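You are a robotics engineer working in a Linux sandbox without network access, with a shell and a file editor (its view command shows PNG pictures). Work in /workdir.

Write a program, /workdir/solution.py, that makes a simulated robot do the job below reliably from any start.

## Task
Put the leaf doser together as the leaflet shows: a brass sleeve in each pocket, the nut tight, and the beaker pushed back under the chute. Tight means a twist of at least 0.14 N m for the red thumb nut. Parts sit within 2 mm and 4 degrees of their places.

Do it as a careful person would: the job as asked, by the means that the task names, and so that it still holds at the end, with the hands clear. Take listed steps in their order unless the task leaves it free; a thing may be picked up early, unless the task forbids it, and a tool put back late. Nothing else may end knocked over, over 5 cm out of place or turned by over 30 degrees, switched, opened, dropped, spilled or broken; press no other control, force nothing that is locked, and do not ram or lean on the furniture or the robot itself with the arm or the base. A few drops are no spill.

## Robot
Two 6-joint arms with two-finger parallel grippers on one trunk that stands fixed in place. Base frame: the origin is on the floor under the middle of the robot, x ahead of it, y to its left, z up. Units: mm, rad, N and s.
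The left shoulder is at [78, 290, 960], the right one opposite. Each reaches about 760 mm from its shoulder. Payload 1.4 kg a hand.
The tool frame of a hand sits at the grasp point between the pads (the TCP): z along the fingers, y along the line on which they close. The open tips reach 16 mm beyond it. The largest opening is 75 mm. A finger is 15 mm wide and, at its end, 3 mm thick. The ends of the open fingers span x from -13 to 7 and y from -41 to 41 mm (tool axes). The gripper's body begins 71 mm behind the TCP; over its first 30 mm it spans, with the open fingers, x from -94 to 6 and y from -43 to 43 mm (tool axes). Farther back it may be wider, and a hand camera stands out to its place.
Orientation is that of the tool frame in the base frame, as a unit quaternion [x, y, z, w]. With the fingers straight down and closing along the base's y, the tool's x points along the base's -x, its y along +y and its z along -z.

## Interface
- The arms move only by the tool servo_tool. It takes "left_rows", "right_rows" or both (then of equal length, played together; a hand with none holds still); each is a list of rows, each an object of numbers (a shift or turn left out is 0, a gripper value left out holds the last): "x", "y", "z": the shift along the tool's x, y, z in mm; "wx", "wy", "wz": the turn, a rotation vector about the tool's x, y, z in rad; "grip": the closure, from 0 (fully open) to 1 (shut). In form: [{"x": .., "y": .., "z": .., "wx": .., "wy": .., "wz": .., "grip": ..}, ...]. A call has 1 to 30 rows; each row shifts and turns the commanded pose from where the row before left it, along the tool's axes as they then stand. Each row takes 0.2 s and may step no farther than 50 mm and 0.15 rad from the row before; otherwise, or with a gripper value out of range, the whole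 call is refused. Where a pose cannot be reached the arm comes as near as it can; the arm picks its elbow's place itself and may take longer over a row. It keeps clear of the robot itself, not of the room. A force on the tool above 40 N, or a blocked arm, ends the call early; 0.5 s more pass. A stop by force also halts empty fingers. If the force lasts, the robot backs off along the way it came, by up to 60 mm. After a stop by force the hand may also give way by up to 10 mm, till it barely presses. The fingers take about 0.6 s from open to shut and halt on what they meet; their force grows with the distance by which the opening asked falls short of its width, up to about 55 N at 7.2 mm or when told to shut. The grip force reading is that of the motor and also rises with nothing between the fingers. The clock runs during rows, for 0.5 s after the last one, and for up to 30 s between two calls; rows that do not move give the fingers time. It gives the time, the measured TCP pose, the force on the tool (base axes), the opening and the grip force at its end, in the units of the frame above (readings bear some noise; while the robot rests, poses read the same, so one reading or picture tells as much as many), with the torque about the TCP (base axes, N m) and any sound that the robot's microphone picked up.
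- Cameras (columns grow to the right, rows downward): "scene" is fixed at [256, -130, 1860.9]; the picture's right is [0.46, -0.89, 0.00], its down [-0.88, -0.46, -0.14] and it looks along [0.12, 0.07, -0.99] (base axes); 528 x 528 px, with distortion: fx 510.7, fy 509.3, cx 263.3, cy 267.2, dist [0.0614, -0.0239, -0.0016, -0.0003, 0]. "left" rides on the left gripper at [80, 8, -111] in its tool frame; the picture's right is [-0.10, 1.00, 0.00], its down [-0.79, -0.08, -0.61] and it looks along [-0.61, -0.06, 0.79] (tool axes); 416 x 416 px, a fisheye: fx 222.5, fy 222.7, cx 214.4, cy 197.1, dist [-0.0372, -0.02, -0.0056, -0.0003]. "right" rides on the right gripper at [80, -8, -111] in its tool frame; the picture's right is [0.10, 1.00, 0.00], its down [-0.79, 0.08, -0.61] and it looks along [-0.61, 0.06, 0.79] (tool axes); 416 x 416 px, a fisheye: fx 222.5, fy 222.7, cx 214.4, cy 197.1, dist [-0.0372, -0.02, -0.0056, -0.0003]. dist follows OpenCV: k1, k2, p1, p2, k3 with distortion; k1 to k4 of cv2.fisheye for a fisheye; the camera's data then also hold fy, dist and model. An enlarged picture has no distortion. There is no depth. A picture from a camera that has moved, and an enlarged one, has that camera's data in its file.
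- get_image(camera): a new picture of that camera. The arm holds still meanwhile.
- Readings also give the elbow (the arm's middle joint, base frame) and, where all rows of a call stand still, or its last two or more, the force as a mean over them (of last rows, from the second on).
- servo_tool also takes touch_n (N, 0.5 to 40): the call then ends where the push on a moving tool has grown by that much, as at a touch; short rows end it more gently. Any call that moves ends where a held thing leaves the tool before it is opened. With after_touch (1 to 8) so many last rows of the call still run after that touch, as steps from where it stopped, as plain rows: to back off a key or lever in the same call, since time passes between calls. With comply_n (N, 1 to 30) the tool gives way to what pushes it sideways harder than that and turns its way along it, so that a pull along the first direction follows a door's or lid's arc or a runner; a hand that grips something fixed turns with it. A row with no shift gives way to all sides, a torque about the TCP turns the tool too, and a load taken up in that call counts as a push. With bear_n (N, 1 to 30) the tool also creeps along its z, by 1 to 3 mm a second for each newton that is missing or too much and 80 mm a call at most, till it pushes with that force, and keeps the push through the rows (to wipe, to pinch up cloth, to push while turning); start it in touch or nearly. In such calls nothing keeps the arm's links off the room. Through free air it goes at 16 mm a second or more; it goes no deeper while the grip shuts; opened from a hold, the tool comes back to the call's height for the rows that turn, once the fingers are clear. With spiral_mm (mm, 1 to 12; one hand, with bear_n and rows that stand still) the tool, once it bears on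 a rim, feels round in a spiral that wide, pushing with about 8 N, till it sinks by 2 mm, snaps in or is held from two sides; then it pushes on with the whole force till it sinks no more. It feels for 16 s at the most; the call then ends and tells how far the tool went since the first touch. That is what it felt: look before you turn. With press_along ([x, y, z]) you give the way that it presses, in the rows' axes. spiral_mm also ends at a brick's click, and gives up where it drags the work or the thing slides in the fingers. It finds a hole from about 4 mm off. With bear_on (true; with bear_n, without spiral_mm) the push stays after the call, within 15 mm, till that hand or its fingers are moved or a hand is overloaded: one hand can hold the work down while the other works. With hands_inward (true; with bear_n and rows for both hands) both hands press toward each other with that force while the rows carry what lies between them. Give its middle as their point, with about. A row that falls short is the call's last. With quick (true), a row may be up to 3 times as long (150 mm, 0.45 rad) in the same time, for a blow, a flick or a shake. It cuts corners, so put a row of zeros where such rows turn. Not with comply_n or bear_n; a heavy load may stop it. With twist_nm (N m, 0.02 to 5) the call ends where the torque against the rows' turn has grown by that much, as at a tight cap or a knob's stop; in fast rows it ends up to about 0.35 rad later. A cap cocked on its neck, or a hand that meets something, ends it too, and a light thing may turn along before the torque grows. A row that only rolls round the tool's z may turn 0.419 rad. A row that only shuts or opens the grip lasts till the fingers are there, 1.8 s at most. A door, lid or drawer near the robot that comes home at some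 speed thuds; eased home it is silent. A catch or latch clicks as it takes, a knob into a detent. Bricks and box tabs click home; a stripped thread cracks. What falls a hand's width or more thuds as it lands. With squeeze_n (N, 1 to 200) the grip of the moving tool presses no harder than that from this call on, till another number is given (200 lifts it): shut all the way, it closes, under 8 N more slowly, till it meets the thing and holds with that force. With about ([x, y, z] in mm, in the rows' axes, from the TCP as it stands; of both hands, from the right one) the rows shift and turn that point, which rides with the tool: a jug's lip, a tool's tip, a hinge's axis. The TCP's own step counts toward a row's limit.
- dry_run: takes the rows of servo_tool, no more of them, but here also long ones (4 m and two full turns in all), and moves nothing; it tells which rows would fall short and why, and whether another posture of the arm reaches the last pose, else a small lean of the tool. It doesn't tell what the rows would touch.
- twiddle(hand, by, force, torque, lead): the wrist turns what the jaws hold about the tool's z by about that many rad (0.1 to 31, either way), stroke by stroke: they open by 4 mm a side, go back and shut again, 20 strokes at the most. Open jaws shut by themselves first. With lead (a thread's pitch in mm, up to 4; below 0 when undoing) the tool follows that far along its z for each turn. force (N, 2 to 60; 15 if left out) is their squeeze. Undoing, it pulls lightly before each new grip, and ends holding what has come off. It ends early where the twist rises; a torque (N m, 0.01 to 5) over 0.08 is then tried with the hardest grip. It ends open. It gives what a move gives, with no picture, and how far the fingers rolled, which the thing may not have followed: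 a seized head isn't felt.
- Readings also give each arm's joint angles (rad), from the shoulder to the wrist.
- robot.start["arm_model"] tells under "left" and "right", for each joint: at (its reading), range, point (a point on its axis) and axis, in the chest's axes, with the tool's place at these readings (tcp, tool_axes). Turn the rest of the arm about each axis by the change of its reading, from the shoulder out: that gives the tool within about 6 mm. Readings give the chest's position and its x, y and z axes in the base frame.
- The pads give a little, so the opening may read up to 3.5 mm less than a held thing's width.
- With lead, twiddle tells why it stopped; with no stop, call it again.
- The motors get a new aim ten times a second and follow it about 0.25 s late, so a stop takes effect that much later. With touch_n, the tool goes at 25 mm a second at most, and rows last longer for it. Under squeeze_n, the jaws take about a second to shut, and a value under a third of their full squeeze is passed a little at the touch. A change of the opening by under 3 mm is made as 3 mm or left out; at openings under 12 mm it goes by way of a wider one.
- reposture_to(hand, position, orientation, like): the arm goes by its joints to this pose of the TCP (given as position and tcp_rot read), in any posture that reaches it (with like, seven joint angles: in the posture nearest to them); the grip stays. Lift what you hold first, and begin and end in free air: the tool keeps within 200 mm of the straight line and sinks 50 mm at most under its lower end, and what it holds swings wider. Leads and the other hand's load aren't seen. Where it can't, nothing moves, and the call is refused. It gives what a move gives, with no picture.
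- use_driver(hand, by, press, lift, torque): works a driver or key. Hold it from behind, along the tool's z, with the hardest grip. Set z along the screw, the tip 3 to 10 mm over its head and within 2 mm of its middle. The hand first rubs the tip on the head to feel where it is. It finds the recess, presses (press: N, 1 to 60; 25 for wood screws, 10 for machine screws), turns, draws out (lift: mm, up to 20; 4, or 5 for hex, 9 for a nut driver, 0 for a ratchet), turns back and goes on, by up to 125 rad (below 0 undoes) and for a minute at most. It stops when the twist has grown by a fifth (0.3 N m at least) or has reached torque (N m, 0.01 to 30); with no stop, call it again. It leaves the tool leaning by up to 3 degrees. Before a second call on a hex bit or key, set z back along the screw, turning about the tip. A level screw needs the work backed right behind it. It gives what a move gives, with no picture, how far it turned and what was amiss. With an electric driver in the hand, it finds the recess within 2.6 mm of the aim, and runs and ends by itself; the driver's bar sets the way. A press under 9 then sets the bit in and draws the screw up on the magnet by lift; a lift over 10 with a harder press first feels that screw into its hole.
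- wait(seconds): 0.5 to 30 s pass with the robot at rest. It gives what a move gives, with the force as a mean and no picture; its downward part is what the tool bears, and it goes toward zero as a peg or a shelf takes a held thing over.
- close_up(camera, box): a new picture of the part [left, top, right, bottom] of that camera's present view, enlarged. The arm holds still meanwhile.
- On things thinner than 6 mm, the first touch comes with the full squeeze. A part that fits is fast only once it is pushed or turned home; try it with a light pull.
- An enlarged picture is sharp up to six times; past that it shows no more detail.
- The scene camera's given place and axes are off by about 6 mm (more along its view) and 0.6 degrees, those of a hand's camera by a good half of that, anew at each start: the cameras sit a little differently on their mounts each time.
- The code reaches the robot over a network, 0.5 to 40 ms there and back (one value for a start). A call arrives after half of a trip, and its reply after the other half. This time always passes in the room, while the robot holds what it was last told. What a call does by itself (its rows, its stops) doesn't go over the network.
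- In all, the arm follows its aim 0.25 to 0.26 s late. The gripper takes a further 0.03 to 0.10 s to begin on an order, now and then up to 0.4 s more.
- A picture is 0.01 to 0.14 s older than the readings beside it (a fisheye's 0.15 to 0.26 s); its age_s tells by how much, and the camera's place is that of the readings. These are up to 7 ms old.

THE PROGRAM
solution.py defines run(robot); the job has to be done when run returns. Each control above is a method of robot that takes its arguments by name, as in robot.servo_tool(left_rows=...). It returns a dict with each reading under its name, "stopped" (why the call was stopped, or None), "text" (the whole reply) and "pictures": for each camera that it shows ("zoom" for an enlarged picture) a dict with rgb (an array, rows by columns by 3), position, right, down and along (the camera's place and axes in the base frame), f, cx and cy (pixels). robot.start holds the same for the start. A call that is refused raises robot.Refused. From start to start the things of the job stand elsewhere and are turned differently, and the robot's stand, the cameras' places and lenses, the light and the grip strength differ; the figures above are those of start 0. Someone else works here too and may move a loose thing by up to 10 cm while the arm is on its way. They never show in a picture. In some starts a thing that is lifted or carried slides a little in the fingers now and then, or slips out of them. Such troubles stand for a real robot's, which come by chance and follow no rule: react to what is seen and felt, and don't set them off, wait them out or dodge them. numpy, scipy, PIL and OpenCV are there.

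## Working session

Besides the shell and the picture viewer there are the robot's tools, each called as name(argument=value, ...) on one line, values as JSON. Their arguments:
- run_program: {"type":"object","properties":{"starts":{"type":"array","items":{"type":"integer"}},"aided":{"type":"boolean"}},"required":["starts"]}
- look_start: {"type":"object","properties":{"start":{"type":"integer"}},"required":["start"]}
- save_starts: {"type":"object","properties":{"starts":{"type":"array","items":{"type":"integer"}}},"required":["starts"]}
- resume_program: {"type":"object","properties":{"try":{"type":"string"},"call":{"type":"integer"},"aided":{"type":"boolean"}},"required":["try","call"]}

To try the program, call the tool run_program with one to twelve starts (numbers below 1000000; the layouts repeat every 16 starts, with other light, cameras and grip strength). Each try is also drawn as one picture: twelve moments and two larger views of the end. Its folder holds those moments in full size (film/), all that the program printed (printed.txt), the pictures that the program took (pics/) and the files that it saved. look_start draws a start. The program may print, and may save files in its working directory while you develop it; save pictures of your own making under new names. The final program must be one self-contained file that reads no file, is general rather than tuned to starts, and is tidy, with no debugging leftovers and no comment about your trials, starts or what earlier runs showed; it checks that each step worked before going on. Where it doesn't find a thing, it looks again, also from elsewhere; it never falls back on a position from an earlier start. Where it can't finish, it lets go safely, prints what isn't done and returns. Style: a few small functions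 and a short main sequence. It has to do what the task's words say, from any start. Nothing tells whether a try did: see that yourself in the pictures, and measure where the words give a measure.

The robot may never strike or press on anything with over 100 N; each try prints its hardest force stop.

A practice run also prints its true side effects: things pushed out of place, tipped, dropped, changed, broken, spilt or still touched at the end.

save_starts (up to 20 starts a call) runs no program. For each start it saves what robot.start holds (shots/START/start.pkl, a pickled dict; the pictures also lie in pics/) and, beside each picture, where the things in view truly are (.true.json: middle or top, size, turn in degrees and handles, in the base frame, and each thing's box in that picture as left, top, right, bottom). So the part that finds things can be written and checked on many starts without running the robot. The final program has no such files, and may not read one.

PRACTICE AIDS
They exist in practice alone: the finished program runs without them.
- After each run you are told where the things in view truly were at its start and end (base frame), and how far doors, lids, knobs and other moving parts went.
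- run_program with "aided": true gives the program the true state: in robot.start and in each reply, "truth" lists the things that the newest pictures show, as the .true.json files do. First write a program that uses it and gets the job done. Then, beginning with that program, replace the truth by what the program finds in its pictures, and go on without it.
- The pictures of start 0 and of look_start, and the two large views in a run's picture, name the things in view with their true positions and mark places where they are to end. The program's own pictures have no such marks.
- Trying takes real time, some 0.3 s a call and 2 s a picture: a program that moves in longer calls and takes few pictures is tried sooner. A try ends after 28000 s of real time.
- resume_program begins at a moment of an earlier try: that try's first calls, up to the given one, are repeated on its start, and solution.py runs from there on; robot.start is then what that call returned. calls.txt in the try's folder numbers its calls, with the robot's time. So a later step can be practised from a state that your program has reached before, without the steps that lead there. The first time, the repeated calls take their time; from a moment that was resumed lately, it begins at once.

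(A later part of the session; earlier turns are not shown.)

View /workdir/pics/a.png

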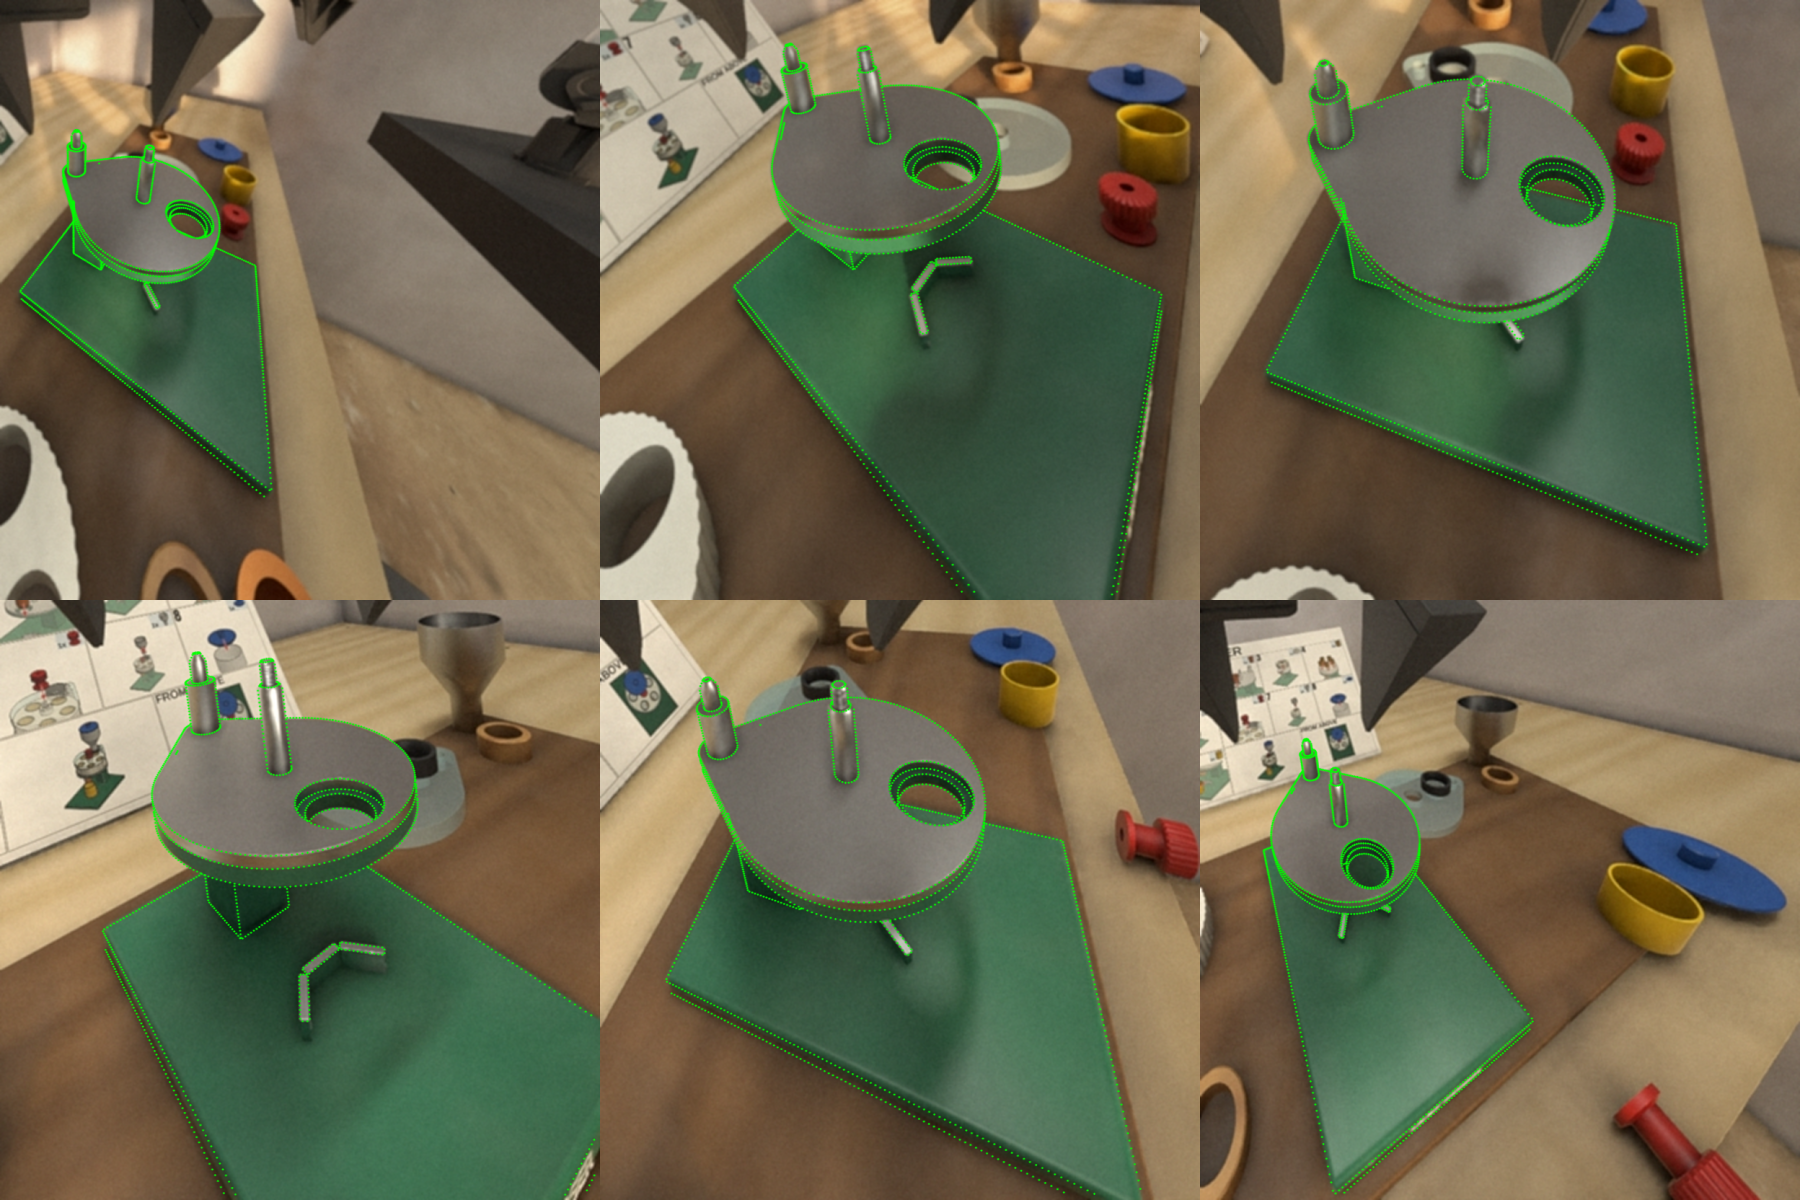

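```bash
cd /workdir && ls -la . dev runs && cat dev/base.py
```

```text
.:
total 36
drwxr-xr-x  7 agent agent 4096 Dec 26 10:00 .
drwxr-xr-x 22 root  root  4096 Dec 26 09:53 ..
drwxr-xr-x  3 agent agent 4096 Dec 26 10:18 dev
drwxr-xr-x  2 agent agent 4096 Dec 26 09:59 pics
drwxr-xr-x 13 agent agent 4096 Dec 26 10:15 runs
drwxr-xr-x 18 agent agent 4096 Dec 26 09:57 shots
-rw-r--r--  1 agent agent  867 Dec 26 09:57 show.py
-rw-r--r--  1 agent agent 2197 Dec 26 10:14 solution.py
drwxr-xr-x  3 agent agent 4096 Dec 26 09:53 start0

dev:
total 220
drwxr-xr-x 3 agent agent   4096 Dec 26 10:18 .
drwxr-xr-x 7 agent agent   4096 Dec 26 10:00 ..
drwxr-xr-x 2 agent agent   4096 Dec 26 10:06 __pycache__
-rw-r--r-- 1 agent agent   3616 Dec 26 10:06 base.py
-rw-r--r-- 1 agent agent 131703 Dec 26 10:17 cal1.pkl
-rw-r--r-- 1 agent agent   1403 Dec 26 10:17 cal1.py
-rw-r--r-- 1 agent agent   2488 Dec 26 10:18 cal2.py
-rw-r--r-- 1 agent agent    672 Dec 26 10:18 cal3.py
-rw-r--r-- 1 agent agent   6609 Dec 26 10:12 dims.py
-rw-r--r-- 1 agent agent   2512 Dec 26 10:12 dims2.py
-rw-r--r-- 1 agent agent   1765 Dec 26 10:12 dims3.py
-rw-r--r-- 1 agent agent    978 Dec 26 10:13 dims4.py
-rw-r--r-- 1 agent agent   1329 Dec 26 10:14 dims5.py
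-rw-r--r-- 1 agent agent   1681 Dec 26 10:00 kin.py
-rw-r--r-- 1 agent agent    383 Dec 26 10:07 mont.py
-rw-r--r-- 1 agent agent   1126 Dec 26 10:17 shapes.py
-rw-r--r-- 1 agent agent    774 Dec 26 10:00 t1.py
-rw-r--r-- 1 agent agent    835 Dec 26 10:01 t2.py
-rw-r--r-- 1 agent agent    716 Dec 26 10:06 t3.py
-rw-r--r-- 1 agent agent   9546 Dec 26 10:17 vis.py

runs:
total 52
drwxr-xr-x 13 agent agent 4096 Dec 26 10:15 .
drwxr-xr-x  7 agent agent 4096 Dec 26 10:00 ..
drwxr-xr-x  3 agent agent 4096 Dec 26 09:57 002_start1
drwxr-xr-x  4 agent agent 4096 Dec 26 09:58 003_start0
drwxr-xr-x  4 agent agent 4096 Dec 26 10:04 004_start0
drwxr-xr-x  4 agent agent 4096 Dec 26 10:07 005_start0
drwxr-xr-x  4 agent agent 4096 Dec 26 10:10 006_start0
drwxr-xr-x  4 agent agent 4096 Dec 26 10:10 006_start6
drwxr-xr-x  4 agent agent 4096 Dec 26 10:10 006_start8
drwxr-xr-x  4 agent agent 4096 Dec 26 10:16 007_start0
drwxr-xr-x  4 agent agent 4096 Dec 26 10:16 007_start14
drwxr-xr-x  4 agent agent 4096 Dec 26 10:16 007_start2
drwxr-xr-x  4 agent agent 4096 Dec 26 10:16 007_start7
import numpy as np, cv2, pickle, time
from scipy.spatial.transform import Rotation as Rot
np.set_printoptions(precision=2,suppress=True,linewidth=170)
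def T_(R=None,p=None):
    T=np.eye(4)
    if R is not None: T[:3,:3]=R
    if p is not None: T[:3,3]=p
    return T
def rv(v): return Rot.from_rotvec(v).as_matrix()
def lg(R): return Rot.from_matrix(R).as_rotvec()
DOWN=np.diag([-1.,1,-1])
def down(yaw=0,pitch=0,roll=0):
    return rv([0,0,np.radians(yaw)])@rv([0,-np.radians(pitch),0])@rv([np.radians(roll),0,0])@DOWN
def pose(r,side): return T_(Rot.from_quat(r[side+'_tcp_rot']).as_matrix(),r[side+'_position'])
def rows_to(A,B,step=40,turn=0.12,n=None):
    w=lg(A[:3,:3].T@B[:3,:3]); d=B[:3,3]-A[:3,3]
    n=n or int(max(1,np.ceil(np.linalg.norm(d)/step),np.ceil(np.linalg.norm(w)/turn)))
    rows=[]
    for i in range(n):
        s=(A[:3,:3]@rv(w*i/n)).T@d/n
        rows.append(dict(x=s[0],y=s[1],z=s[2],wx=w[0]/n,wy=w[1]/n,wz=w[2]/n))
    return [{k:float(v) for k,v in r.items()} for r in rows]
class Log:
    def __init__(s,robot): s.r=robot; s.log=[('start',{},robot.start)]; s.start=robot.start; s.Refused=robot.Refused
    def __getattr__(s,name):
        def f(**kw):
            t=time.time(); r=getattr(s.r,name)(**kw); s.log.append((name,kw,r)); return r
        return f
    def save(s): pickle.dump(s.log,open('log.pkl','wb'))

LIM=np.array([[-2.58,2.58],[-1.535,2.059],[0.035,3.054],[-1.535,1.535],[-1.535,1.535],[-2.059,2.059]])
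SIDE={'left':1,'right':-1}
UP,FX,FZ,WR,TZ,TX=264.,245.,60.,74.1,166.3,44.
TOOL=np.array([[0,0,1.],[0,1,0],[-1,0,0]])
def rx(a): c,s=np.cos(a),np.sin(a); return np.array([[1,0,0],[0,c,-s],[0,s,c]])
def ry(a): c,s=np.cos(a),np.sin(a); return np.array([[c,0,s],[0,1,0],[-s,0,c]])
def rz(a): c,s=np.cos(a),np.sin(a); return np.array([[c,-s,0],[s,c,0],[0,0,1]])
def fk(side,q):
    R=rz(q[0]); p=np.array([60,300*SIDE[side],960.])+R@[20,0,0]
    R=R@ry(q[1]); p=p+R@[0,0,UP]
    R=R@ry(q[2]-np.pi/2); p=p+R@[FX,0,FZ]
    R=R@ry(q[3]); p=p+R@[WR,0,0]
    R=R@rz(q[4])@rx(q[5])@TOOL
    return T_(R,p+R@[TX,0,TZ])
def ik(side,T):
    R=T[:3,:3]; w=T[:3,3]-R@[TX,0,TZ]-[60,300*SIDE[side],960.]
    q0=np.arctan2(w[1],w[0]); M=rz(-q0)@R@TOOL.T
    bend=np.arctan2(-M[2,0],M[0,0]); q4=np.arcsin(np.clip(M[1,0],-1,1)); q5=np.arctan2(-M[1,2],M[1,1])
    r=np.hypot(w[0],w[1])-20-WR*np.cos(bend); h=w[2]+WR*np.sin(bend)
    F=np.hypot(FX,FZ); c=(r*r+h*h-UP*UP-F*F)/(2*UP*F)
    if abs(c)>1: return None
    e=np.arccos(c); q1=np.arctan2(r,h)-np.arctan2(F*np.sin(e),UP+F*c); q2=e+np.arctan2(FZ,FX)
    return np.array([q0,q1,q2,bend-q1-q2+np.pi/2,q4,q5])
def jread(r,side):
    q=np.array(r[side+'_joint angles'])[[0,1,3,4,5,6]]; s=SIDE[side]
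    return np.array([-s*q[0],q[1],q[2],q[3],s*(q[4]-np.pi/2),-s*q[5]])
def reach(side,T,m=0.03):
    q=ik(side,T)
    return q is not None and (q>LIM[:,0]+m).all() and (q<LIM[:,1]-m).all() and q[2]>0.45
def campose(p): 
    R=np.array([p['right'],p['down'],p['along']]).T
    return T_(Rot.from_matrix(R).as_matrix(),p['position'])
def project(p,X):
    X=np.atleast_2d(X); m=p.get('model'); fy=p.get('fy',p['f'])
    if m=='fisheye':
        r=np.hypot(X[:,0],X[:,1])+1e-9; t=np.arctan2(r,X[:,2]); k=p['dist']; t2=t*t
        u=X[:,:2]*(t*(1+t2*(k[0]+t2*(k[1]+t2*(k[2]+t2*k[3]))))/r)[:,None]
    else:
        u=X[:,:2]/X[:,2:]
        if m=='radial':
            k=p['dist']; r2=(u*u).sum(1); x,y=u.T
            u=u*(1+r2*(k[0]+r2*(k[1]+r2*k[4])))[:,None]+np.c_[2*k[2]*x*y+k[3]*(r2+2*x*x),k[2]*(r2+2*y*y)+2*k[3]*x*y]
    return u*[p['f'],fy]+[p['cx'],p['cy']]
def app(T,X): return np.asarray(X)@T[:3,:3].T+T[:3,3]
inv=np.linalg.inv
```

```bash
cd /workdir && cat dev/vis.py dev/shapes.py && cat solution.py
```

```text
from base import *
from scipy.spatial import ConvexHull

class Shape:
    """A rigid thing made of turned surfaces and convex blocks, with the edges that show in a picture."""
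    def __init__(s, step=1.5):
        s.step=step; s.cones=[]; s.holes=[]; s.blocks=[]; s.P=np.zeros((0,3)); s.D=np.zeros((0,3)); s.tag=[]; s.stags=[]
    def curve(s,P,D,tag=None):
        s.P=np.vstack([s.P,P]); s.D=np.vstack([s.D,D]); s.tag+= [tag]*len(P); return s
    def ring(s,r,z,at=(0,0),span=(0,2*np.pi),tag=None):
        n=int(r*(span[1]-span[0])/s.step)+6
        a=span[0]+(np.arange(n)+.5)/n*(span[1]-span[0]); c,si=np.cos(a),np.sin(a)
        return s.curve(np.c_[at[0]+r*c,at[1]+r*si,0*a+z],np.c_[-si,c,0*a],tag or ('r',round(r,1),round(z,1)))
    def line(s,a,b,tag=None):
        a,b=np.array(a,float),np.array(b,float); L=np.linalg.norm(b-a); n=int(L/s.step)+1
        return s.curve(a+np.outer((np.arange(n)+.5)/n,b-a),np.tile((b-a)/L,(n,1)),tag or ('l',)+tuple(np.round((a+b)/2).tolist()))
    def lathe(s,profile,at=(0,0),skip=()):
        for (r0,z0),(r1,z1) in zip(profile,profile[1:]): s.cones.append((*at,r0,z0,r1,z1))
        for i,(r,z) in enumerate(profile):
            if r>0 and i not in skip and (r,z) not in profile[:i]: s.ring(r,z,at)
        return s
    def block(s,pts):
        s.blocks.append(np.unique(np.round(ConvexHull(pts).equations,6),axis=0)); return s
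    def prism(s,poly,z0,z1,levels=None):
        s.block([(*p,z) for p in poly for z in (z0,z1)])
        for a,b in zip(poly,poly[1:]+poly[:1]):
            for z in (z0,z1) if levels is None else levels: s.line((*a,z),(*b,z))
            if levels is None: s.line((*a,z0),(*a,z1))
        return s
    def edges(s,eye):
        P,D,tag=[s.P],[s.D],list(s.tag)
        for x,y,r0,z0,r1,z1 in s.cones:
            if abs(z1-z0)<1.4: continue
            c=(r0+(r1-r0)/(z1-z0)*(eye[2]-z0))/max(np.hypot(eye[0]-x,eye[1]-y),1e-6)
            if abs(c)>=1: continue
            n=int(abs(z1-z0)/s.step)+1; t=(np.arange(n)+.5)/n
            for a in np.arctan2(eye[1]-y,eye[0]-x)+np.arccos(c)*np.array([1,-1]):
                d=np.array([(r1-r0)*np.cos(a),(r1-r0)*np.sin(a),z1-z0])
                P.append([x+r0*np.cos(a),y+r0*np.sin(a),z0]+np.outer(t,d)); D.append(np.tile(d/np.linalg.norm(d),(n,1)))
                tag+=[('s',round(r0,1),round(z0,1),round(r1,1),round(z1,1))]*n
        s.tags=tag
        return np.vstack(P),np.vstack(D)
    def hides(s,P,eye,near=0.3):
        V=eye-P; V=V/np.linalg.norm(V,axis=1)[:,None]; hit=np.zeros(len(P),bool)
        with np.errstate(all='ignore'):
            for x,y,r0,z0,r1,z1 in s.cones:
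                px,py=P[:,0]-x,P[:,1]-y
                if z0==z1:
                    t=(z0-P[:,2])/V[:,2]; X,Y=px+t*V[:,0],py+t*V[:,1]; r=np.hypot(X,Y)
                    on=(t>near)&(r>min(r0,r1))&(r<max(r0,r1))
                    for hx,hy,hr in s.holes: on&=np.hypot(X+x-hx,Y+y-hy)>hr
                    hit|=on; continue
                k=(r1-r0)/(z1-z0); r=r0+k*(P[:,2]-z0); w=k*V[:,2]
                a=V[:,0]**2+V[:,1]**2-w*w; b=px*V[:,0]+py*V[:,1]-r*w; root=np.sqrt(b*b-a*(px*px+py*py-r*r))
                for t in ((root-b)/a,(-root-b)/a):
                    z=P[:,2]+t*V[:,2]; hit|=(t>near)&(z>min(z0,z1))&(z<max(z0,z1))
            for E in s.blocks:
                rate=V@E[:,:3].T; t=-(P@E[:,:3].T+E[:,3])/np.where(rate==0,1e-9,rate)
                hit|=np.where(rate>=0,t,1e9).min(1)>np.maximum(np.where(rate<0,t,0).max(1),0)+near
        return hit

class View:
    def __init__(s,pic,blur=1.0):
        s.p=pic; s.T=campose(pic); im=np.sqrt(pic['rgb'].astype(np.float32)/255+0.02)
        im=cv2.GaussianBlur(im,(0,0),blur); s.h,s.w=im.shape[:2]
        y=im.mean(2); c=np.dstack([y,1.5*(im[...,0]-im[...,1]),1.2*((im[...,0]+im[...,1])/2-im[...,2])])
        s.gx=cv2.Sobel(c,cv2.CV_32F,1,0,scale=blur/8); s.gy=cv2.Sobel(c,cv2.CV_32F,0,1,scale=blur/8); s._maps={}
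    def across(s,u,n,d):
        m=(u[:,None]+n[:,None]*d[None,:,None]).astype(np.float32)
        gx,gy=(cv2.remap(g,m[...,0],m[...,1],cv2.INTER_LINEAR) for g in (s.gx,s.gy))
        nx,ny=n[:,0,None,None],n[:,1,None,None]
        return np.linalg.norm(gx*nx+gy*ny,axis=2),np.linalg.norm(gx*ny-gy*nx,axis=2)
    def maps(s,cell):
        if cell not in s._maps:
            out=[]
            for a in np.arange(12)*np.pi/12:
                c,si=np.float32(np.cos(a)),np.float32(np.sin(a))
                g=np.linalg.norm(s.gx*c+s.gy*si,axis=2)-2*np.linalg.norm(s.gx*si-s.gy*c,axis=2)
                g=np.maximum(g-0.002,0); g=g/(g+0.008)
                g=cv2.dilate(g,np.ones((cell+1|1,cell+1|1),np.uint8))
                out.append(cv2.GaussianBlur(g,(0,0),cell*0.6)[::cell,::cell])
            out=np.array(out); s._maps[cell]=out-0.7*cv2.GaussianBlur(out.mean(0),(0,0),3)
        return s._maps[cell]

def visible(shape,C,view,others=(),most=700):
    """Edge samples of the shape (pose C in the camera) that the view can show."""
    eye=inv(C)[:3,3]; P,D=shape.edges(eye); X=app(C,P); u=project(view.p,X)
    k=np.flatnonzero((X[:,2]>15)&(u>3).all(1)&(u[:,0]<view.w-4)&(u[:,1]<view.h-4))
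    k=k[::len(k)//(2*most)+1]
    k=k[~shape.hides(P[k],eye)]
    for o,Co in others:
        I=inv(Co); k=k[~o.hides(app(I,X[k]),I[:3,3])]
    view.tags=[shape.tags[i] for i in k]
    return P[k],D[k]
def image_edges(P,D,C,view):
    u=project(view.p,app(C,P)); t=project(view.p,app(C,P+0.1*D))-u
    return u,np.c_[-t[:,1],t[:,0]]/(np.linalg.norm(t,axis=1)[:,None]+1e-9)
def slide(shape,C,view,reach_px,others=(),cell=3):
    P,D=visible(shape,C,view,others,250); u,n=image_edges(P,D,C,view)
    if len(u)<10: return 0,C
    w=int(reach_px/cell)+1; M=np.pad(view.maps(cell),((0,0),(w+1,w+1),(w+1,w+1)))
    o=np.round(np.arctan2(n[:,1],n[:,0])/np.pi*12).astype(int)%12; j=np.round(u/cell).astype(int)+1
    S=sum(M[k,y:y+2*w+1,x:x+2*w+1] for k,(x,y) in zip(o,j))/len(u)
    y,x=np.unravel_index(S.argmax(),S.shape)
    X=app(C,P).mean(0); A=(project(view.p,X+np.eye(3))-project(view.p,X)).T
    Y=X+np.linalg.pinv(A)@((np.array([x,y])-w)*cell); w=np.cross(X,Y)/np.linalg.norm(X)/np.linalg.norm(Y)
    return S.max(),T_(rv(w))@C
def match(view,u,n,sigma):
    d=np.arange(-3*sigma-1.5,3*sigma+1.6,0.5); g,h=view.across(u,n,d)
    a,b,c=g[:,:-2],g[:,1:-1],g[:,2:]; s=np.maximum(b-1.5*h[:,1:-1]-0.002,0)
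    return d[1:-1]+0.25*(a-c)/np.minimum(a-2*b+c,-1e-9)*((b>a)&(b>=c)),s/(s+0.01)*((b>a)&(b>=c))
def step_(T,x): return T@T_(rv(x[3:]),x[:3])
def fit(shape,T,views,prior=None,info=None,others=(),sigmas=(4,3,2,1.3,0.9,0.9)):
    """Refines the pose T; views are (view, camera pose) pairs in the frame of T."""
    prior=T if prior is None else prior
    info=np.diag(1/np.array([20,20,20,.1,.1,.1])**2) if info is None else info
    for sigma in sigmas:
        sets=[]
        for v,K in views:
            I=inv(K); C=I@T; P,D=visible(shape,C,v,[(o,I@To) for o,To in others])
            if len(P)<5: continue
            u,n=image_edges(P,D,C,v)
            J=np.stack([((project(v.p,app(step_(C,e),P))-u)*n).sum(1)/1e-4 for e in np.eye(6)*1e-4],1)
            sets.append((J,*match(v,u,n,sigma)))
        if not sets: return T,info,0
        J,d,w=(np.vstack(a) for a in zip(*sets)); E=inv(prior)@T; e=np.r_[E[:3,3],lg(E[:3,:3])]; x=np.zeros(6)
        for _ in range(6):
            p=w*np.exp(-0.5*((d-(J@x)[:,None])/sigma)**2); tot=p.sum(1); W=tot/(tot+0.15)/(6*max(sigma,1)**2)*np.minimum(1,0.3+tot)
            H=J.T@(J*W[:,None]); x=np.linalg.solve(H+info,J.T@(W*(p*d).sum(1)/(tot+1e-9))-info@e)
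        T=step_(T,x)
    return T,H,float(np.mean(p.max(1)))
def draw(shape,C,view,im=None,scale=2,col=(0,255,0),others=()):
    if im is None: im=cv2.resize(view.p['rgb'],None,fx=scale,fy=scale,interpolation=cv2.INTER_CUBIC)
    P,D=visible(shape,C,view,others,3000)
    for x,y in (project(view.p,app(C,P))+.5)*scale-.5: cv2.circle(im,(int(x*16),int(y*16)),12,col,-1,cv2.LINE_AA,4)
    return im

RNG=np.random.default_rng(0)
def peaks(view,u,n,span):
    d=np.arange(-span,span+.1,0.5); g,h=view.across(u,n,d)
    a,b,c=g[:,:-2],g[:,1:-1],g[:,2:]; s=np.maximum(b-1.5*h[:,1:-1]-0.002,0)*((b>a)&(b>=c))
    k=np.argsort(-s,1)[:,:4]; at=d[1:-1]+0.25*(a-c)/np.minimum(a-2*b+c,-1e-9)
    s=np.take_along_axis(s,k,1)
    return np.where(s>0,np.take_along_axis(at,k,1),0),s/(s+0.01)
def diff(A,B):
    E=inv(A)@B; return np.r_[E[:3,3],lg(E[:3,:3])]
def refine(shape,T,views,prior,info,others=(),stages=((12,40),(7,20),(4,1))):
    for span,starts in stages:
        sets=[]
        for v,K in views:
            I=inv(K); C=I@T; P,D=visible(shape,C,v,[(o,I@To) for o,To in others],400)
            if len(P)<5: continue
            u,n=image_edges(P,D,C,v); X=app(C,P)
            G=np.stack([((project(v.p,X+0.01*e)-u)*n).sum(1)*100 for e in C[:3,:3].T],1)
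            sets.append((np.c_[G,np.cross(P,G)],*peaks(v,u,n,span)))
        if not sets: return T,0*info,0
        J,d,w=(np.vstack(a) for a in zip(*sets)); e=diff(prior,T); N=len(J); JJ=(J[:,:,None]*J[:,None]).reshape(N,36)
        spread=np.linalg.cholesky(inv(J.T@J/N*(7/span)**2+info))
        x=RNG.normal(size=(starts,6))@spread.T; x[0]=0
        for sigma in np.r_[np.geomspace(span/4,0.9,7),[0.9]*4]:
            p=w*np.exp(-0.5*((d-(x@J.T)[...,None])/sigma)**2); tot=p.sum(2); W=tot/(tot+0.3)/(8*sigma**2)
            H=(W@JJ).reshape(-1,6,6)
            x=np.linalg.solve(H+info,((W*(p*d).sum(2)/(tot+1e-9))@J-info@e)[...,None])[...,0]
        q=p.max(2).mean(1); k=np.argmax(q-0.004*np.einsum('si,ij,sj->s',x+e,info,x+e))
        T=step_(T,x[k])
    return T,H[k],q[k]
from vis import *
def teardrop(s,R,z0,z1,levels):
    e,r=73,14; a=np.arccos((R-r)/e); c,si=np.cos(a),np.sin(a)
    s.cones+=[(0,0,R,z0,R,z1),(0,0,0,z1,R,z1)]
    for z in levels:
        s.ring(R,z,span=(a,2*np.pi-a)); s.ring(r,z,(e,0),(-a,a))
        for g in (1,-1): s.line((R*c,g*R*si,z),(e+r*c,g*r*si,z))
    return s.block([(x,g*y,z) for x,y in ((R-3,26),(e+r*c,r*si),(e+r,r*.3)) for g in (1,-1) for z in (z0,z1)])
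def stand():
    s=teardrop(Shape(2),63,100,112,(100,107,112))
    s.lathe([(18.6,112),(18.6,107),(14.8,107),(14.8,100)],(-40,0)); s.holes.append((-40,0,18.6)); s.cones.append((0,0,0,100,63,100))
    s.lathe([(6,112),(6,153.5),(4.7,155),(3.7,155),(3.7,165.5),(2.9,167),(0,167)],skip=(1,3,4)).lathe([(9,112),(9,142.4),(5,142.4),(5,155),(2,160),(0,160)],(73,0),skip=(3,))
    s.prism([(-114.8,-74.8),(89.8,-74.8),(89.8,74.8),(-114.8,74.8)],0,11.4,levels=(0,11.4))
    s.prism([(30.4,-17),(65.6,-17),(65.6,17),(30.4,17)],12,100)
    for a in (-.87,0,.87):
        s.prism([tuple((rz(a)@[x,y,0])[:2]-[40,0]) for x,y in ((22.5,-10.5),(26.5,-10.5),(26.5,10.5),(22.5,10.5))],12,23.5,levels=(23.5,))
    return s
import sys; sys.path.insert(0,'/workdir/dev')
from base import *
def run(robot):
    robot=Log(robot); rng=np.random.default_rng(int(robot.start['left_position'][0]*10))
    cmd={s:pose(robot.start,s) for s in SIDE}
    mount={s:inv(cmd[s])@campose(robot.start['pictures'][s]) for s in SIDE}
    last={}
    def go(side,T,grip=None,hold=1):
        rows=rows_to(cmd[side],T)+[{}]*hold
        if grip is not None: rows[0]['grip']=grip; rows+=[{'x':0}]*4
        r=robot.servo_tool(**{side+'_rows':[x or {'x':0} for x in rows]}); cmd[side]=T; last['r']=r; robot.log[-1][1]['cmd']=(side,T)
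        if r['stopped']: print(r['stopped'])
        return r
    def zoom(side,X,rad,tag):
        p=robot.start['pictures'][side]
        u=project(p,X)[0]; h=rad/np.linalg.norm(X)*p['f']
        robot.close_up(camera=side,box=[int(max(0,u[0]-h)),int(max(0,u[1]-h)),int(min(415,u[0]+h)),int(min(415,u[1]+h))]); robot.log[-1][1]['tag']=tag
    st=[t for t in robot.start['truth'] if t['name']=='wheel cover' or t['name']=='doser stand']
    c=np.array([t for t in st if t['name']=='doser stand'][0]['centre'])+[12.5,0,26]; print(c)
    for s in SIDE: go(s,T_(down(0,20),[300,430*SIDE[s],980]))
    for s in SIDE:
        for g in (0,.3,.6,1):
            go(s,cmd[s],g); zoom(s,app(inv(mount[s]),[0,0,-5]),55,'finger')
        go(s,cmd[s],0)
    for s in SIDE:
        n=0
        while n<14:
            R=down(-SIDE[s]*30+rng.uniform(-45,45),rng.uniform(10,55),rng.uniform(-10,10)); T=T_(R,c-R@[rng.uniform(-10,40),rng.uniform(-40,40),rng.uniform(100,150)])
            if not reach(s,T,.1) or T[2,3]<935 or not reach(s,T_(cmd[s][:3,:3]@rv(lg(cmd[s][:3,:3].T@R)/2),(cmd[s][:3,3]+T[:3,3])/2)): continue
            n+=1; go(s,T); zoom(s,app(inv(pose(last['r'],s)@mount[s]),c-[0,0,10]),100,'stand')
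        go(s,T_(down(0,20),[300,430*SIDE[s],980]))
    go('left',T_(down(0,30),[380,60,950]))
    for yaw,pitch,off in [(90,50,[20,0,130]),(50,50,[20,0,150])]:
        R=down(yaw,pitch); T=T_(R,np.array([340,60,990])-R@off); print(reach('right',T))
        go('right',T); robot.get_image(camera='right'); zoom('right',app(inv(pose(last['r'],'right')@mount['right']),[370,60,970]),60,'other')
    robot.save()
```

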